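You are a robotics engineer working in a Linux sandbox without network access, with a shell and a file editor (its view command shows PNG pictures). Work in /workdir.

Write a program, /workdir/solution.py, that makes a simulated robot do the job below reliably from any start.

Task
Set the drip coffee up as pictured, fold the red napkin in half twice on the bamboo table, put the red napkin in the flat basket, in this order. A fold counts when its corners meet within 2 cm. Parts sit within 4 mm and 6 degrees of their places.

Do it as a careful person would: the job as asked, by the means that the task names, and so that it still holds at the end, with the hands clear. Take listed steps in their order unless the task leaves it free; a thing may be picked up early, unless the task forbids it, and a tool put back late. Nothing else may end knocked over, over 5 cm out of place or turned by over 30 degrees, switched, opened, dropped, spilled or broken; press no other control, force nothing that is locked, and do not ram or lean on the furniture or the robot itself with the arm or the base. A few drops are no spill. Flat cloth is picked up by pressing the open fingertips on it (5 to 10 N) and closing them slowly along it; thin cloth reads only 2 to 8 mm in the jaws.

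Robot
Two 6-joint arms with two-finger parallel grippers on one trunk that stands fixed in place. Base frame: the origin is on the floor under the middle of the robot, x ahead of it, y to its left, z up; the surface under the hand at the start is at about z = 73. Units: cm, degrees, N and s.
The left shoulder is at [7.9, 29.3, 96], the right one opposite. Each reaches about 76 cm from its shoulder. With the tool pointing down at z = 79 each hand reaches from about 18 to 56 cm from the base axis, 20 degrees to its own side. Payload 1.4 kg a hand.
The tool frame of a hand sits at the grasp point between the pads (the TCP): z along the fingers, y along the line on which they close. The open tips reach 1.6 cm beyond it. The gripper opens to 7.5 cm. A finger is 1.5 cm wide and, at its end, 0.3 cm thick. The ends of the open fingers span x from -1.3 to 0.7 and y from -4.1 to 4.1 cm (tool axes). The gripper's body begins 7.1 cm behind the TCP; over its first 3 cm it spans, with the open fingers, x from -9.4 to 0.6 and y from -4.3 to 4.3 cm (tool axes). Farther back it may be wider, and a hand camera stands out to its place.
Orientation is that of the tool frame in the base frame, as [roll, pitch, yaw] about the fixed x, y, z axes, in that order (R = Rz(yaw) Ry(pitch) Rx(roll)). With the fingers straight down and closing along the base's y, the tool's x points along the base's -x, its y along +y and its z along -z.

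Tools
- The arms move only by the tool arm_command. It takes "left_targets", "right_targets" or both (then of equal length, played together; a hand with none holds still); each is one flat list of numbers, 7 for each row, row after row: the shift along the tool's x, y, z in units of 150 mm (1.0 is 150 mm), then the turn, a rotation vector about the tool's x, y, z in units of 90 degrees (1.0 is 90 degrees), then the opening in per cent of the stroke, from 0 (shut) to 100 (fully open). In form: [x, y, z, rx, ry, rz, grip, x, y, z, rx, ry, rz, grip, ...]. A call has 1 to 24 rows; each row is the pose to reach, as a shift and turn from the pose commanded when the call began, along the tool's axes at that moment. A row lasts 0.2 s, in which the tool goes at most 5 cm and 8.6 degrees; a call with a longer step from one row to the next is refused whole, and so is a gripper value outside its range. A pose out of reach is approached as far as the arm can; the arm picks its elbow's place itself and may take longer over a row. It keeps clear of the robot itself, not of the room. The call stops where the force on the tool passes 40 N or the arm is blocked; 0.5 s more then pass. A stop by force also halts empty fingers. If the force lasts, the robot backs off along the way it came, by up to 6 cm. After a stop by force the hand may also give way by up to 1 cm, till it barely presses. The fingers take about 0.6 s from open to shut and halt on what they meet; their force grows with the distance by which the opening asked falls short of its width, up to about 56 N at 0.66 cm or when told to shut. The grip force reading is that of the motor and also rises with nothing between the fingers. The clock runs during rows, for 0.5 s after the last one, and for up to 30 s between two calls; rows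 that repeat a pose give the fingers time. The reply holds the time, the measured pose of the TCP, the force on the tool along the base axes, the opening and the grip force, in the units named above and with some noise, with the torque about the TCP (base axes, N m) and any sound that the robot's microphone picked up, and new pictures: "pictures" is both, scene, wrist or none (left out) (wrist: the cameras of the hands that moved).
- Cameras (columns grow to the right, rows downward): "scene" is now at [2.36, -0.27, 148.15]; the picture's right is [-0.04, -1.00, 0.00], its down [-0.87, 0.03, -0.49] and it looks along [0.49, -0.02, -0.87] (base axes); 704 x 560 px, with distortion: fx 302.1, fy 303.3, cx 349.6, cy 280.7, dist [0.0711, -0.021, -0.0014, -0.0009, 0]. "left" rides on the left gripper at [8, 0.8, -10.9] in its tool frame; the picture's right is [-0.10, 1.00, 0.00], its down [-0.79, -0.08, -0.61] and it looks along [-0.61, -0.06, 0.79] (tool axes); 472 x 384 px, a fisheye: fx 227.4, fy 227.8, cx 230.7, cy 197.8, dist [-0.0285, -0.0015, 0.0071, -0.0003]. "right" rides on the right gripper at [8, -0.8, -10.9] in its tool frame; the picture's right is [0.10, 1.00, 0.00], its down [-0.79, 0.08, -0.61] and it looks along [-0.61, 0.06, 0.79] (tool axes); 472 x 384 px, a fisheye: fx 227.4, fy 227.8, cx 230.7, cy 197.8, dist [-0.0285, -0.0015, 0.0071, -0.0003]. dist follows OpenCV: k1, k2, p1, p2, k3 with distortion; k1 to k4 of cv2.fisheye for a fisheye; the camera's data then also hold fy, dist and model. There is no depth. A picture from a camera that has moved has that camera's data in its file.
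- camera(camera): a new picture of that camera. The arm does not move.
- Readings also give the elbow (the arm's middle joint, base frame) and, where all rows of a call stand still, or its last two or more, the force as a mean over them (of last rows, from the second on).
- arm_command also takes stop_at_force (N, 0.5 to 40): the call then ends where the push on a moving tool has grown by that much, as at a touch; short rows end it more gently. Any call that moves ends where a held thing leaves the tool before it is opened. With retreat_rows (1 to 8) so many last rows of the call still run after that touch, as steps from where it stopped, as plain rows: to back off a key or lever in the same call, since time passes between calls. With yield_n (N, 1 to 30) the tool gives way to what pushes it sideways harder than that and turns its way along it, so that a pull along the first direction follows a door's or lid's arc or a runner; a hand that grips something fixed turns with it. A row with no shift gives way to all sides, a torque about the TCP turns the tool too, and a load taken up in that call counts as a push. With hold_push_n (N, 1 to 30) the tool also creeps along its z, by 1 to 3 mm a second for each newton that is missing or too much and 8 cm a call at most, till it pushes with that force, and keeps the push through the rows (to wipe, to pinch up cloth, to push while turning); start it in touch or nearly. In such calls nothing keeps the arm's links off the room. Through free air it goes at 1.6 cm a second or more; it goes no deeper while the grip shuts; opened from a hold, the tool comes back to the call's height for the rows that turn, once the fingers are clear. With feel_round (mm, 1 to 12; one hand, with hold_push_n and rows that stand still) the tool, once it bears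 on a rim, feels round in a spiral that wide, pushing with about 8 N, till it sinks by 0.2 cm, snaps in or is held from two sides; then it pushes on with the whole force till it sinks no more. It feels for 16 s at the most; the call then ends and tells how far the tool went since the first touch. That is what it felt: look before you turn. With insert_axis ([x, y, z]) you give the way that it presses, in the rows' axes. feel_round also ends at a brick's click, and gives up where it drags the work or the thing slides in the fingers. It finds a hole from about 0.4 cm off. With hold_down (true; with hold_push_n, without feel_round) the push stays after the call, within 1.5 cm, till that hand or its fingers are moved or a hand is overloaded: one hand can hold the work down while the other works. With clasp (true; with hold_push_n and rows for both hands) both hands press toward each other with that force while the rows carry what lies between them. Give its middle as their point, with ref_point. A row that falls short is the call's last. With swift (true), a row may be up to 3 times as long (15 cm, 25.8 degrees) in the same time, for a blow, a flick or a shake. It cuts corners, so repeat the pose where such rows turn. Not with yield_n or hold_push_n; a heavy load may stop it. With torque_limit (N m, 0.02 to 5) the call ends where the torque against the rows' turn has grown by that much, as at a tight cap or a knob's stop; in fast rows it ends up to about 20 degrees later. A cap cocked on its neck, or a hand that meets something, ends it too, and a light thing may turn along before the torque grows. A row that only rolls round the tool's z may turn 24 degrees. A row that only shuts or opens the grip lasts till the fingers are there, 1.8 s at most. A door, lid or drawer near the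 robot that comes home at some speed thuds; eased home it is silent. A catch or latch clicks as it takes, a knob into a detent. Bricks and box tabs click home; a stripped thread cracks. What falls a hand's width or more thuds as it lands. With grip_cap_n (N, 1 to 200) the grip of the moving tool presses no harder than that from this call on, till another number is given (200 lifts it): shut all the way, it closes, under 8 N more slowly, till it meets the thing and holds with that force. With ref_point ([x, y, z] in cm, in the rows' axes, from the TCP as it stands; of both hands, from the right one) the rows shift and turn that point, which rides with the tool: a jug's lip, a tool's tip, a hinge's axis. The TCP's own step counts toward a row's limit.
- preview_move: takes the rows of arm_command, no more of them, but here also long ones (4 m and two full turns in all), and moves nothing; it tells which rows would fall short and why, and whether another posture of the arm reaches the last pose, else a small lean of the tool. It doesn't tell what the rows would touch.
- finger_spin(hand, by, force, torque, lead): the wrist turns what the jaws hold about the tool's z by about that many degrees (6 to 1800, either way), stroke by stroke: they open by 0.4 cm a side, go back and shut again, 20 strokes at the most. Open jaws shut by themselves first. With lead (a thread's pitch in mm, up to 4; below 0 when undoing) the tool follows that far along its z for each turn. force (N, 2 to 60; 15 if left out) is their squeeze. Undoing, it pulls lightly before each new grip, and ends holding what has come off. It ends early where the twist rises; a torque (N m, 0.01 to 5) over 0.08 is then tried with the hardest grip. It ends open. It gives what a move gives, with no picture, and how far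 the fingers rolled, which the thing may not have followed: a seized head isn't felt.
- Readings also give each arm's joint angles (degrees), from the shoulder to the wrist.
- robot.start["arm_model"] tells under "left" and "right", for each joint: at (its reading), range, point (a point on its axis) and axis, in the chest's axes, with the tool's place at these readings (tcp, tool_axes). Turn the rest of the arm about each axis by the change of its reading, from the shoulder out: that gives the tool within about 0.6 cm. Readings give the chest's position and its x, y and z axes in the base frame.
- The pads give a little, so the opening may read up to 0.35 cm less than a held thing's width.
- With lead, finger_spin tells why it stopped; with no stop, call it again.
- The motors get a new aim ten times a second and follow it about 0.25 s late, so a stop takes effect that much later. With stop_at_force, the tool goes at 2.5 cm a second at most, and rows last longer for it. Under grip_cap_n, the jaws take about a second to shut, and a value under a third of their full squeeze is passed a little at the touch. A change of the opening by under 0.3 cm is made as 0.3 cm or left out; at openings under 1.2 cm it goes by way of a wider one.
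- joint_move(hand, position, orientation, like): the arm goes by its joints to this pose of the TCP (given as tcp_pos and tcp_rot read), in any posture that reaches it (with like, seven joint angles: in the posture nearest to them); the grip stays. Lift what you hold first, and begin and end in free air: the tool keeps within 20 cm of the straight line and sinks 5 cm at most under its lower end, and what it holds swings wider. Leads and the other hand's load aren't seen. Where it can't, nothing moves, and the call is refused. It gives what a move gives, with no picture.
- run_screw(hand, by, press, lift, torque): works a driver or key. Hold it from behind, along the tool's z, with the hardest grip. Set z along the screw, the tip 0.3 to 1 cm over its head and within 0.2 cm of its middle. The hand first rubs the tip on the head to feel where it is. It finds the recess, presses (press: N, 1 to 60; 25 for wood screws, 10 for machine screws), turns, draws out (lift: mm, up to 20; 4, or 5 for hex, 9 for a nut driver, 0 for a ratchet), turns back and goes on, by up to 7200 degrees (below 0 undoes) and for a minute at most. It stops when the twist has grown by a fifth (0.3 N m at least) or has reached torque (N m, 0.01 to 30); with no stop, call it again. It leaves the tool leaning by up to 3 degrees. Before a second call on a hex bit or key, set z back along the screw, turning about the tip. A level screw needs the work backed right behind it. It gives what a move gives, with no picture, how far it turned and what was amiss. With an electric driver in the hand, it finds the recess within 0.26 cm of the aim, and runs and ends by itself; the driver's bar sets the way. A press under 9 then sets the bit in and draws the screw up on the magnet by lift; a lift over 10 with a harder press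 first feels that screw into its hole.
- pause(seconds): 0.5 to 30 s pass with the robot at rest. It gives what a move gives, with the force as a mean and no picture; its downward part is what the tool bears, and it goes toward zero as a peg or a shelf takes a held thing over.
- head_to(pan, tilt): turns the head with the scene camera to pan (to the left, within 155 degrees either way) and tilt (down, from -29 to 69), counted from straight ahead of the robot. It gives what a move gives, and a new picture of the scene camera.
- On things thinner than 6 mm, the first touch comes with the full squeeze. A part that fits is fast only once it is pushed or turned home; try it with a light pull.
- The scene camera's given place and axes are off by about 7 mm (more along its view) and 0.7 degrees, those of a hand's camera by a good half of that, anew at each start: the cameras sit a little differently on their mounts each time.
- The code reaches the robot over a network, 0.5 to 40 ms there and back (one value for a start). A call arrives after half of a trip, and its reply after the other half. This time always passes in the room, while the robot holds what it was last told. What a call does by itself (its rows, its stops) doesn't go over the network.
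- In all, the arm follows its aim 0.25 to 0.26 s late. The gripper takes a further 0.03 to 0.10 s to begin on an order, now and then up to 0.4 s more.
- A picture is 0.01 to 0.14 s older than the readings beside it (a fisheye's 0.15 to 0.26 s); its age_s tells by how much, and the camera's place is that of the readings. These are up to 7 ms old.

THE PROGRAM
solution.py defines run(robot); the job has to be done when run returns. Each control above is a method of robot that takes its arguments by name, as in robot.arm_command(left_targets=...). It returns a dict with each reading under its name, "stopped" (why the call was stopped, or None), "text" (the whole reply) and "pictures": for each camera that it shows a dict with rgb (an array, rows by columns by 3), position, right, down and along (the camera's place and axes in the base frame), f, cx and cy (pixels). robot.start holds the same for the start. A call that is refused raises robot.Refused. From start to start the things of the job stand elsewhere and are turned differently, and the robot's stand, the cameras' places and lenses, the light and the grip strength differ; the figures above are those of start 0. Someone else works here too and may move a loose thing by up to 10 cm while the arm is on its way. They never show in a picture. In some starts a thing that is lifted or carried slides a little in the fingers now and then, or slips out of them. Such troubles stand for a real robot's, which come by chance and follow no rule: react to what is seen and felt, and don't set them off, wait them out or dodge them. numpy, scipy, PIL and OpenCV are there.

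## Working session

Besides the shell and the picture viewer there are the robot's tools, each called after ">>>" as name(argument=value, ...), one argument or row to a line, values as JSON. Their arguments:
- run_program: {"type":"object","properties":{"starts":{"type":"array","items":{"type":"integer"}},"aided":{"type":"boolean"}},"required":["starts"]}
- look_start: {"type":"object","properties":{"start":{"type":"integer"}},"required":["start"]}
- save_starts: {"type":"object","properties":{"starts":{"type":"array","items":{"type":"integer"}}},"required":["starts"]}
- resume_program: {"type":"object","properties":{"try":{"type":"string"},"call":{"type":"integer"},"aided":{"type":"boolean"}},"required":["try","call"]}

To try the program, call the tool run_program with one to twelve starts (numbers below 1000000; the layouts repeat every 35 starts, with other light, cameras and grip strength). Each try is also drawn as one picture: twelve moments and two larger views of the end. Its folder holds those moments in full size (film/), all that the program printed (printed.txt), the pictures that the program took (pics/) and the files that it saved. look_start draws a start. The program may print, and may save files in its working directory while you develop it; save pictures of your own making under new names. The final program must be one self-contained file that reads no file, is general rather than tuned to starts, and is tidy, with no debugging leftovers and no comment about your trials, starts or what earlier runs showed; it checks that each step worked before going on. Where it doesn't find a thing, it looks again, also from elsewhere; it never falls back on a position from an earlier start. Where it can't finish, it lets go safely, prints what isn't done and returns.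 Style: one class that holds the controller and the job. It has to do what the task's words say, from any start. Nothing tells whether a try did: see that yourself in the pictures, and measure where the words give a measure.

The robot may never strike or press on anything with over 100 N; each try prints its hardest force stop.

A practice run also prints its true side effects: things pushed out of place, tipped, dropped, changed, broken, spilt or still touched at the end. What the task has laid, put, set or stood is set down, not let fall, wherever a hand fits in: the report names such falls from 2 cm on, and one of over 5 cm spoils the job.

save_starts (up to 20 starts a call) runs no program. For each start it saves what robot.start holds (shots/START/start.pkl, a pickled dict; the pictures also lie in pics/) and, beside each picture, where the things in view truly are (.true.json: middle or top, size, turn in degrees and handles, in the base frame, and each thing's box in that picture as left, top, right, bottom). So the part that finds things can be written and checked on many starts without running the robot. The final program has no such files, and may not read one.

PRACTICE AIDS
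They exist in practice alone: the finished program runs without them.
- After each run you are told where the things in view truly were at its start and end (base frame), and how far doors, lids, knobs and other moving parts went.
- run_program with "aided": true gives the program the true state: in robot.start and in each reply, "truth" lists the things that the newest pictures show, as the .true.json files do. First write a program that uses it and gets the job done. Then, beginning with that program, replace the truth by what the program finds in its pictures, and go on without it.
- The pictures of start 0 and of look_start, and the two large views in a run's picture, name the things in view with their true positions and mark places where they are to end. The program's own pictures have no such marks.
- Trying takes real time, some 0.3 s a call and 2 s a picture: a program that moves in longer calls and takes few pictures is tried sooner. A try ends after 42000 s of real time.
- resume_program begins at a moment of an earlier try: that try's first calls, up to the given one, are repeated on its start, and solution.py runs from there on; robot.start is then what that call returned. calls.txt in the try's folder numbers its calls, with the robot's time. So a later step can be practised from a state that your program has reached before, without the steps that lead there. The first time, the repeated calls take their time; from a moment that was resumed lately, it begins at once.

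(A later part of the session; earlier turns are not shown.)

```bash
cd /workdir/tmp; cat f13.py h3.py; echo; cat h5.py; grep -E "second_fold|NAP|hem|@" ../runs/041_start808/out.txt | sed -n '/second_fold/,$p' | cut -c1-200 | head -120
```

```text
# f13.py cam step tags runs: zoomed wrist pictures, one row per run (two runs a row if few tags)
from rp import *
cam=sys.argv[1];ims=[];tags=sys.argv[2].split(':')[1].split(',')
for run in sys.argv[3:]:
    L=[e for e in load(run.replace('_','_start')) if e['where'].startswith(sys.argv[2].split(':')[0]) and e['cam'][0]==cam]
    for i in tags:
        if i.lstrip('-').isdigit(): e=L[int(i)]
        else:
            w,_,o=i.partition('@');e=L[max(k for k,e in enumerate(L) if e['where'].endswith(w))+int(o or 0)]
        im=cv2.resize(pic(e)['rgb'][...,::-1][80:230,130:340][::-1,::-1],None,fx=1.42,fy=1.42,interpolation=cv2.INTER_CUBIC)
        cv2.putText(im,'%s:%d'%(run[4:],e['i']),(3,14),0,.5,(0,0,0),2);ims.append(im)
cv2.imwrite('/workdir/tmp/a.png',mont(ims,len(tags)*max(1,6//len(tags))))
# time series of corner offsets through fold 2 in the strip's frame (u along, v left)
from rp import *
for r in sys.argv[1:]:
    L=load(r.replace('_','_start'));i0=next(i for i,e in enumerate(L) if e['where'].startswith('second'))
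    C=np.array(L[i0-1]['state']['truth']['red napkin']['own_corners']);R=turn(2,heading(C[3]-C[2]))[:3,:3];O=C[2]*[1,1,0]+[0,0,73];print(r);last=None
    for e in L[i0-1:]:
        if e['where'].startswith(('stow','draw','slide')): break
        C=(np.array(e['state']['truth']['red napkin']['own_corners'])-O)@R
        if last is not None and abs(C-last).max()<.25: continue
        last=C;f=lambda v:'%5.1f%5.1f%5.1f'%tuple(v);j=job(e)
        print('%4d %s %-14s 3:%s 0-3:%s | 2:%s 1-2:%s | L%s R%s'%(e['i'],e['cam'][0],e['where'].split('>')[-1][:14],f(C[3]),f(C[0]-C[3]),f(C[2]),f(C[1]-C[2]),*[f((carry(j.tool(h),TIPS)-O)@R) for h in SIDE]))

# time series through the end of fold 1 in the final strip's frame (u along, v left), origin corner 2 at the end
from rp import *
for r in sys.argv[1:]:
    L=load(r.replace('_','_start'));i1=max(i for i,e in enumerate(L) if e['where'].startswith('first'))+1
    C=np.array(L[i1]['state']['truth']['red napkin']['own_corners']);R=turn(2,heading(C[3]-C[2]))[:3,:3];O=C[2]*[1,1,0]+[0,0,73];print(r)
    for e in L[i1-15:i1+1]:
        if e['cam']=='left': continue
        C=(np.array(e['state']['truth']['red napkin']['own_corners'])-O)@R
        f=lambda v:'%5.1f%5.1f%5.1f'%tuple(v);j=job(e);T={h:(carry(j.tool(h),TIPS)-O)@R for h in SIDE}
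        print('%4d %-8s 3:%s 2:%s | 0:%s 1:%s | L%s R%s'%(e['i'],e['where'].split('>')[-1][:8],f(C[3]),f(C[2]),f(C[0]),f(C[1]),f(T['left']),f(T['right'])),np.round([*j.tilts['left'],*j.tilts['right']]).astype(int))
#45 t116 w921 second_fold>pinch>travel l 26 [34.4  13.29 83.87] lag [ 0.09 -0.12  0.25] F [-0.2, -0.7, -0.2] gap 4.96 0.1 
    hem l 5 from [33.6 12.8] by [-0.28  0.31  0.  ]
    NAP 36 l [63.9 16.1  0.3] [35.2 10.2  0.2] [33.8 13.5  0.1] [63.4 17.6  0.1] 0.53
#46 t119 w930 second_fold>pinch l 7 [34.31 12.61 79.53] lag [ 0.15 -0.07  0.23] F [0.7, 0.6, 1.3] gap 4.96 0.0 
    hem l 2.5 from [33.32 13.11] by [-0.03 -0.01  0.  ]
    NAP 37 l [63.9 16.1  0.3] [35.2 10.2  0.2] [33.8 13.5  0.1] [63.4 17.6  0.1] 0.53
#47 t121 w938 second_fold>pinch l 6 [34.41 11.78 76.59] lag [ 0.2  -0.18  0.29] F [0.0, 0.0, 0.1] gap 4.96 0.1 
    hem l 1.5 from [33.29 13.11] by [ 0.04 -0.    0.  ]
#48 t123 w959 second_fold>pinch>press l 10 [34.32 11.47 74.88] lag [0. 0. 0.] F [-0.9, 0.6, 7.5] gap 4.96 0.3 
@ level l -1.10 F8>1.2
#49 t125 w976 second_fold>pinch>press l 5 [34.35 11.44 74.83] lag [0. 0. 0.] F [-2.5, 2.5, 10.0] gap 4.96 0.4 
@ level l -0.72 F10>1.2
#50 t126 w994 second_fold>pinch>press l 5 [34.36 11.38 74.79] lag [0. 0. 0.] F [-1.5, 1.7, 9.0] gap 4.96 0.6 
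@ level l -0.84 F9>1.2
#51 t128 w1009 second_fold>pinch>press l 5 [34.84 11.22 74.8 ] lag [0. 0. 0.] F [-2.2, 1.5, 9.1] gap 4.96 0.1 
@ level l 1.05 F9>-0.7
#52 t129 w1024 second_fold>pinch>press l 5 [34.87 11.16 74.81] lag [0. 0. 0.] F [-0.6, 1.0, 9.0] gap 4.96 0.0 
@ level l -0.55 F9>0.4
#53 t131 w1039 second_fold>pinch>press l 5 [34.85 11.16 74.8 ] lag [0. 0. 0.] F [-1.9, 0.6, 8.5] gap 4.96 0.1 
@ level l 0.00 F8>0.0
    NAP 38 l [63.9 16.1  0.3] [35.6  9.9  0.2] [34.4 13.6  0.1] [63.4 17.6  0.1] 0.53
#54 t132 w1048 second_fold>pinch>pressed>pressed l 1 [34.96 11.16 74.75] lag [0. 0. 0.] F [-0.9, 0.8, 8.4] gap 4.96 0.0 
@ pressed l obs 38 miss [ 0.12 -0.14] z 0.14 roll 0.5 [ 0. 13.  0.]
    NAP 39 l [63.8 16.3  0.3] [38.   9.2  1.3] [38.9 12.   0.8] [63.2 17.7  0.1] 0.5
#55 t136 w1098 second_fold>pinch l 17 [37.04 10.69 74.85] lag [0. 0. 0.] F [-2.4, 0.5, 8.1] gap 0.15 58.1 
    NAP 40 l [63.8 16.3  0.3] [37.3  9.7  2.5] [36.9 13.1  2.2] [63.2 17.7  0.1] 0.52
#56 t137 w1123 second_fold>pinch>rise l 6 [36.4  11.15 76.14] lag [-0.64  0.44 -1.65] F [-0.6, 0.3, 0.0] gap 0.15 57.9 
#58 t140 w1161 second_fold l 8 [36.54 11.84 75.7 ] lag [ 0.15 -0.13  0.1 ] F [1.0, 0.3, -0.2] gap 0.15 57.8 
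#59 t141 w1171 second_fold>pinch>travel r 1 [ 22.14 -40.9   99.87] lag [ 0.1   0.08 -0.03] F [-1.6, 0.6, -0.6] gap 7.35 0.0 
    NAP 41 r [63.8 16.3  0.3] [37.4 10.3  3.1] [37.7 12.8  1.8] [63.2 17.7  0.1] 0.51
#61 t147 w1240 second_fold>pinch>travel r 27 [36.13 -4.   83.89] lag [-0.01 -0.08  0.27] F [-0.5, 0.4, 1.0] gap 5.05 0.1 
    hem r 5 from [35.2 -2.8] by [-0.31  2.23  0.  ]
    NAP 42 r [63.8 16.3  0.3] [37.4 10.3  3.1] [37.7 12.8  1.8] [63.2 17.7  0.1] 0.51
#62 t150 w1261 second_fold>pinch r 7 [35.83 -1.41 79.42] lag [ 0.1  -0.02  0.15] F [-0.6, 0.6, 0.0] gap 5.05 0.0 
    hem r 2.5 from [34.89 -0.57] by [-0.07  0.31  0.  ]
    NAP 43 r [63.8 16.3  0.3] [37.4 10.3  3.1] [37.6 12.8  1.8] [63.2 17.7  0.1] 0.51
#63 t151 w1281 second_fold>pinch r 6 [35.67 -0.22 76.57] lag [ 0.17 -0.02  0.31] F [-0.8, -0.5, 0.0] gap 5.05 0.0 
    hem r 1.5 from [34.82 -0.26] by [-0.44  0.69  0.  ]
#64 t153 w1295 second_fold>pinch>nudge r 4 [34.9   0.58 75.83] lag [-0.01 -0.08  0.13] F [-0.3, -0.7, -0.2] gap 5.05 0.1 
#65 t155 w1322 second_fold>pinch>press r 10 [34.89  1.06 74.74] lag [0. 0. 0.] F [-2.7, -4.4, 6.3] gap 5.05 0.7 
@ level r -0.63 F6>1.2
#66 t157 w1340 second_fold>pinch>press r 5 [35.07  1.29 74.74] lag [0. 0. 0.] F [-2.8, -2.8, 7.5] gap 5.05 0.0 
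@ level r 0.33 F8>-0.0
    NAP 44 r [63.8 16.3  0.3] [37.4 10.3  3.1] [37.6 12.8  1.8] [63.3 17.7  0.1] 0.51
#67 t158 w1349 second_fold>pinch>pressed>pressed r 1 [35.02  1.24 74.67] lag [0. 0. 0.] F [-1.5, -3.6, 7.1] gap 5.05 0.0 
@ pressed r obs 44 miss [-0.18 -0.01] z 0.10 roll 1.3 [-0.74 20.18  0.  ]
    NAP 45 r [63.8 16.   0.3] [37.5 10.4  3.1] [37.7 12.9  1.9] [63.4 17.4  0.1] 0.48
#68 t162 w1403 second_fold>pinch r 17 [37.46  3.1  74.65] lag [0. 0. 0.] F [-0.4, -2.2, 6.7] gap 0.19 58.5 
    NAP 46 r [63.8 15.9  0.3] [37.5 10.4  3.1] [37.8 12.8  1.8] [63.3 17.3  0.1] 0.48
#69 t163 w1426 second_fold>pinch>rise r 6 [36.78  2.42 75.21] lag [-0.69 -0.64 -2.45] F [1.3, -0.1, -0.6] gap 0.19 57.7 
    NAP 47 l [50.1 11.9  0.3] [32.6  8.7 12.6] [30.7  7.9  2. ] [49.6 13.1  0.1] 0.35
    NAP 48 r [50.1 11.9  0.3] [32.6  8.7 12.6] [30.7  7.9  2. ] [49.6 13.1  0.1] 0.35
#71 t171 w1535 second_fold>lead l 32 [31.96 10.51 85.38] lag [-0.22  0.05 -0.07] F [-1.5, 0.4, 0.3] gap 0.15 58.3 
#71 t171 w1535 second_fold>lead r 32 [33.72  1.11 85.78] lag [-0.07 -0.1   0.35] F [0.2, -0.5, 0.3] gap 0.19 58.2 
    hem l 7 from [46.03 14.06] by [ 2.86 -0.95  0.  ]
    NAP 49 l [50.1 11.9  0.3] [39.5  8.1  7.9] [35.2  7.3  0.9] [49.6 13.1  0.1] 0.32
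    NAP 50 r [50.1 11.9  0.3] [39.5  8.1  7.9] [35.2  7.3  0.9] [49.6 13.1  0.1] 0.32
#72 t174 w1571 second_fold>lead l 10 [38.81  9.79 81.11] lag [-0.1  -0.1   0.15] F [-0.3, -0.1, 0.3] gap 0.15 57.8 
#72 t174 w1571 second_fold>lead r 10 [40.66  0.46 81.14] lag [-0.08 -0.03  0.47] F [-0.4, -0.2, -0.1] gap 0.19 58.1 
    hem l 3.5 from [48.88 13.11] by [ 0.42 -0.11  0.  ]
    NAP 51 l [50.1 11.9  0.3] [43.6  8.5  4. ] [36.8  7.5  1.4] [49.6 13.1  0.1] 0.28
    NAP 52 r [50.1 11.9  0.3] [43.6  8.5  4. ] [36.8  7.5  1.4] [49.6 13.1  0.1] 0.28
#73 t176 w1607 second_fold>lead l 8 [42.87 10.13 77.2 ] lag [-0.31 -0.04  0.05] F [-0.8, 0.0, -0.7] gap 0.15 58.3 
#73 t176 w1607 second_fold>lead r 8 [45.13  1.27 77.48] lag [0.05 0.23 0.72] F [0.2, 1.3, 0.7] gap 0.19 58.0 
    hem l 1.75 from [49.3 13. ] by [ 0.02 -0.01  0.  ]
    NAP 53 l [50.1 12.6  0.1] [46.3  9.1  3.1] [39.   7.9  1.5] [49.7 13.1  0.1] 0.27
    NAP 54 r [50.1 12.6  0.1] [46.3  9.1  3.1] [39.   7.9  1.5] [49.7 13.1  0.1] 0.27
#74 t179 w1658 second_fold>lead l 8 [45.64 10.72 76.2 ] lag [-0.18 -0.05  0.08] F [0.0, 0.8, 0.3] gap 0.15 58.0 
#74 t179 w1658 second_fold>lead r 8 [47.5   2.05 77.02] lag [-0.02  0.58  1.27] F [-1.3, -0.1, 1.6] gap 0.19 58.0 
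    NAP 55 r [50.1 12.6  0.1] [46.3  9.1  3.1] [39.   7.8  1.5] [49.7 13.1  0.1] 0.27
#75 t180 w1688 second_fold>lead r 3 [47.68  2.28 76.79] lag [0.23 0.38 1.08] F [-0.7, -0.3, 1.6] gap 0.19 58.0 
#76 t181 w1706 second_fold>align>nudge r 1 [47.68  2.25 76.81] lag [0.46 0.54 1.12] F [1.0, 0.9, 1.1] gap 0.19 58.1 
#77 t182 w1717 second_fold>align>nudge r 1 [47.68  2.27 76.81] lag [0.6  0.71 1.11] F [1.8, 1.1, 1.4] gap 0.19 58.0 
    NAP 56 r [50.1 12.6  0.1] [46.3  9.1  3.1] [39.   7.7  1.2] [49.7 13.1  0.1] 0.27
#78 t184 w1752 second_fold>open_toward r 8 [50.14  2.27 76.35] lag [-0.01  0.18  0.63] F [-0.8, -0.9, -0.2] gap 2.98 0.0 
    NAP 57 r [50.1 12.6  0.1] [46.3  9.1  3.1] [39.1  7.7  1.2] [49.7 13.1  0.1] 0.27
#79 t187 w1786 second_fold>retire>rise r 9 [50.04  2.16 82.48] lag [-0.12  0.06 -0.21] F [0.3, 0.5, 0.2] gap 2.98 0.2 
#81 t190 w1832 second_fold>retire>lead r 9 [ 43.37 -13.72  91.47] lag [-0.03  0.06 -0.15] F [2.8, 0.9, 0.2] gap 2.98 0.0 
    NAP 58 l [50.1 12.6  0.1] [46.5  8.7  3.1] [39.1  7.7  1.1] [49.7 13.1  0.1] 0.27
#82 t192 w1862 second_fold>lead l 6 [45.82 10.29 76.31] lag [-0.22 -0.02  0.16] F [-0.7, 0.2, 0.2] gap 0.15 58.1 
    NAP 59 l [50.1 12.6  0.1] [49.   9.6  1.9] [39.1  7.7  1.1] [49.6 13.1  0.1] 0.27
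#83 t194 w1897 second_fold>open_toward l 8 [49.15 10.52 76.25] lag [ 0.04 -0.07  0.14] F [-0.9, 0.6, 0.3] gap 2.98 0.0 
    NAP 60 l [50.  12.6  0.1] [48.7 10.2  2.7] [39.1  7.7  1.1] [49.6 13.1  0.1] 0.27
#84 t196 w1920 second_fold>retire>rise l 9 [49.02 10.56 82.51] lag [-0.11 -0.04 -0.5 ] F [0.7, -0.9, -0.5] gap 2.98 0.0 
#85 t198 w1926 second_fold>smooth>touch l 6 [43.31 10.97 80.52] lag [ 0.    0.08 -0.1 ] F [-1.3, 1.3, -0.1] gap 1.3 0.1 
    NAP 61 l [50.  12.6  0.1] [48.6 10.2  2.7] [39.1  7.7  1.1] [49.6 13.1  0.1] 0.27
#86 t200 w1943 second_fold>smooth>touch l 6 [43.38 10.48 77.14] lag [ 0.13 -0.01  0.3 ] F [-0.2, -0.2, 0.7] gap 1.3 0.0 
#87 t200 w1954 second_fold>smooth>touch>align>nudge l 1 [43.24 10.53 76.71] lag [0.14 0.03 0.21] F [-0.1, 0.3, 0.0] gap 1.3 0.1 
    NAP 62 l [50.1 12.5  0.1] [48.2 10.7  3.1] [39.   7.8  0.9] [49.7 13.   0.1] 0.27
#88 t203 w1987 second_fold>smooth>touch l 10 [43.37 10.36 74.88] lag [0. 0. 0.] F [-1.7, 0.3, 4.8] gap 1.3 0.3 
    NAP 63 l [50.1 12.2  0.1] [49.1 11.4  2.1] [39.   7.4  0.8] [49.7 12.6  0.1] 0.27
#89 t207 w2054 second_fold>smooth l 17 [46.56 10.35 74.79] lag [0. 0. 0.] F [-1.9, -0.1, 6.1] gap 7.28 0.7 
    NAP 64 l [50.1 12.4  0.1] [49.2 11.4  1.9] [38.9  7.5  0.8] [49.7 12.7  0.1] 0.27
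#90 t210 w2081 second_fold>retire>rise l 10 [46.53 10.62 80.34] lag [-0.04  0.27 -2.37] F [-0.1, 0.3, -1.0] gap 7.28 0.0 
#92 t213 w2093 second_fold>retire>lead l 10 [41.54 27.72 91.39] lag [-0.02 -0.04 -0.24] F [0.8, -0.7, 0.5] gap 7.28 0.0 
    NAP 65 s [50.1 12.4  0.1] [49.2 11.4  1.9] [38.9  7.5  0.8] [49.7 12.7  0.1] 0.27
@ TEST o
    NAP 66 l [50.1 12.4  0.1] [49.2 11.4  1.9] [38.9  7.5  0.8] [49.7 12.7  0.1] 0.27
    NAP 67 l [50.1 12.4  0.1] [49.2 11.4  1.9] [38.9  7.5  0.8] [49.7 12.7  0.1] 0.27
    NAP 68 l [50.1 12.4  0.1] [49.2 11.4  1.9] [38.9  7.5  0.8] [49.7 12.7  0.1] 0.27
@ level l 0.85 F4>-1.2
@ level l -1.28 F6>0.7
@ level l -1.00 F7>0.7
@ level l 1.29 F9>-0.4
@ level l 0.69 F10>-0.4
@ level l -1.21 F9>0.3
@ level l -1.24 F9>0.3
@ level l -1.01 F10>0.3
    NAP 69 l [50.1 12.4  0.1] [49.2 11.4  1.9] [38.9  7.5  0.8] [49.7 12.7  0.1] 0.27
@ pressed l obs 69 miss [-0.02 -0.2 ] z -0.17 roll 0.0 [-0. 10.  0.]
    NAP 70 l [49.7 12.7  0.8] [48.6 11.6  3.1] [39.   8.   0.8] [49.6 12.6  0. ] 0.27
    NAP 71 l [49.4 12.8  1.2] [48.3 11.7  3.5] [38.9  8.   0.8] [49.3 12.7  0.4] 0.27
    NAP 72 l [53.1 17.3  7. ] [46.6 10.9  4.1] [44.  14.3  0.8] [53.  17.2  6.2] 0.23
    NAP 73 l [56.6 21.1  3. ] [54.2 19.6  5.2] [45.9 16.6  0.7] [56.5 21.1  2.2] 0.27
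    NAP 74 l [57.2 21.8  0.9] [55.8 21.5  2.1] [45.9 16.6  0.8] [57.1 21.9  0.4] 0.27
    NAP 75 l [57.2 21.8  0.9] [55.8 21.5  2.1] [45.9 16.6  0.8] [57.1 21.9  0.4] 0.27
    NAP 76 s [57.2 21.8  0.9] [55.8 21.5  2.1] [45.9 16.6  0.8] [57.1 21.9  0.4] 0.27
@ TEST c
    NAP 77 l [57.2 21.8  0.9] [55.8 21.5  2.1] [45.9 16.6  0.8] [57.1 21.9  0.4] 0.27
    NAP 78 l [57.2 21.8  0.9] [55.8 21.5  2.1] [45.9 16.6  0.8] [57.1 21.9  0.4] 0.27
```

```bash
cd /workdir/tmp; python3 f13.py r first:open_toward,smooth\>touch@-1,smooth\>touch,smooth,retire\>rise,retire\>rise 041_808 041_811 041_821 041_812 041_826; grep -h "second_fold>pinch l.*gap 0" ../runs/041*/out.txt | cut -c1-130; grep -h "second_fold>pinch r.*gap 0" ../runs/041*/out.txt | cut -c1-130
```

```text
#68 t146 w1061 second_fold>pinch l 17 [32.11 19.3  74.66] lag [0. 0. 0.] F [-2.7, 1.0, 11.5] gap 0.22 56.3 
#77 t175 w1294 second_fold>pinch l 17 [38.87  9.28 74.65] lag [0. 0. 0.] F [-1.9, 1.1, 9.6] gap 0.2 29.1 
#73 t162 w1103 second_fold>pinch l 17 [41.62 22.36 74.67] lag [0. 0. 0.] F [-2.2, 0.1, 9.5] gap 0.24 25.4 
#55 t136 w1098 second_fold>pinch l 17 [37.04 10.69 74.85] lag [0. 0. 0.] F [-2.4, 0.5, 8.1] gap 0.15 58.1 
#57 t137 w1133 second_fold>pinch l 17 [32.9   4.66 74.78] lag [0. 0. 0.] F [-2.3, 0.8, 9.8] gap 0.16 24.9 
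#67 t158 w1146 second_fold>pinch l 17 [31.14  7.75 74.68] lag [0. 0. 0.] F [-2.1, 0.8, 8.1] gap 0.22 60.0 
#70 t164 w1228 second_fold>pinch l 17 [44.22  7.8  74.71] lag [0. 0. 0.] F [-2.4, 1.3, 8.7] gap 0.22 58.2 
#52 t129 w962 second_fold>pinch l 17 [42.93  6.69 74.62] lag [0. 0. 0.] F [-0.8, 0.3, 7.4] gap 0.34 5.5 
#53 t129 w893 second_fold>pinch l 17 [37.29 10.57 74.67] lag [0. 0. 0.] F [-3.2, 0.8, 10.3] gap 0.2 56.8 
#67 t157 w1212 second_fold>pinch l 17 [31.69  5.41 74.71] lag [0. 0. 0.] F [-2.0, 1.2, 9.2] gap 0.21 49.7 
#61 t150 w1200 second_fold>pinch l 17 [28.17  3.97 74.75] lag [0. 0. 0.] F [-1.8, -0.3, 9.9] gap 0.22 50.9 
#56 t137 w1149 second_fold>pinch l 17 [31.22  3.83 74.88] lag [0. 0. 0.] F [-3.2, 0.7, 8.8] gap 0.61 13.8 
#81 t172 w1362 second_fold>pinch r 17 [32.3  12.77 74.67] lag [0. 0. 0.] F [-2.9, -3.4, 8.2] gap 0.25 55.9 
#90 t200 w1602 second_fold>pinch r 17 [39.07  1.38 74.65] lag [0. 0. 0.] F [-2.0, -1.0, 7.6] gap 0.24 57.6 
#85 t187 w1376 second_fold>pinch r 17 [40.52 13.93 74.48] lag [0. 0. 0.] F [-4.7, -5.1, 7.3] gap 0.88 52.3 
#68 t162 w1403 second_fold>pinch r 17 [37.46  3.1  74.65] lag [0. 0. 0.] F [-0.4, -2.2, 6.7] gap 0.19 58.5 
#72 t166 w1474 second_fold>pinch r 17 [32.06 -0.88 74.62] lag [0. 0. 0.] F [-1.7, -2.0, 7.0] gap 0.39 7.7 
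#80 t184 w1428 second_fold>pinch r 17 [30.03 -0.82 74.7 ] lag [0. 0. 0.] F [-1.6, -0.9, 7.2] gap 0.89 54.9 
#84 t192 w1545 second_fold>pinch r 17 [44.78 -0.82 74.52] lag [0. 0. 0.] F [-2.4, -2.0, 9.3] gap 0.76 47.3 
#65 t155 w1258 second_fold>pinch r 17 [45.68  1.32 74.56] lag [0. 0. 0.] F [-0.7, -2.4, 6.4] gap 0.16 42.0 
#67 t156 w1188 second_fold>pinch r 17 [37.17  4.07 74.67] lag [0. 0. 0.] F [-2.5, -1.0, 7.4] gap 0.23 24.5 
#81 t185 w1532 second_fold>pinch r 17 [33.32 -1.13 74.66] lag [0. 0. 0.] F [-1.7, -2.9, 7.7] gap 0.21 50.0 
#75 t177 w1530 second_fold>pinch r 17 [29.81 -1.8  74.63] lag [0. 0. 0.] F [-2.6, -1.6, 9.2] gap 0.23 51.1 
#70 t165 w1520 second_fold>pinch r 17 [32.24 -2.25 74.63] lag [0. 0. 0.] F [-1.9, -2.4, 8.5] gap 0.14 53.8 
```

View /workdir/tmp/a.png

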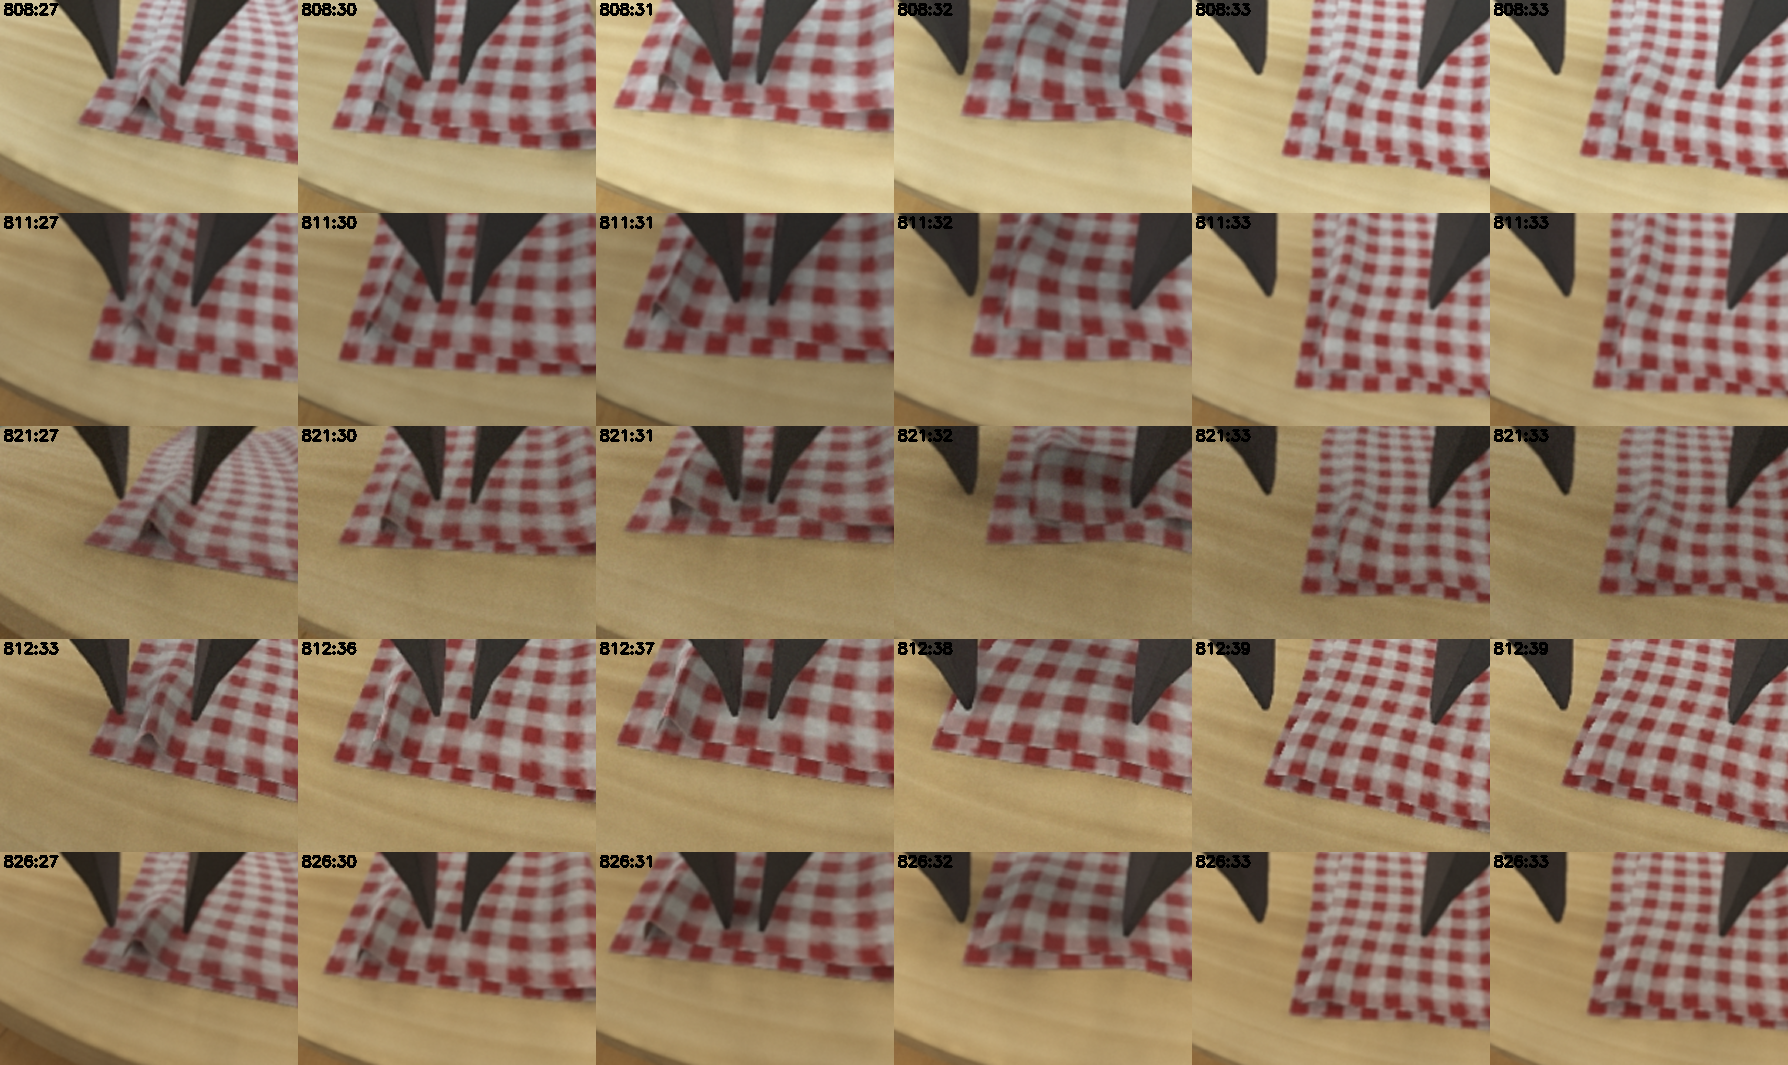

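```bash
cd /workdir; cd tmp; python3 f13.py l second:pressed@-1,pressed,pressed@1,pinch\>rise,open_toward@-1,open_toward 041_838 041_811 041_826 041_834 041_814 041_806
```

```text
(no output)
```

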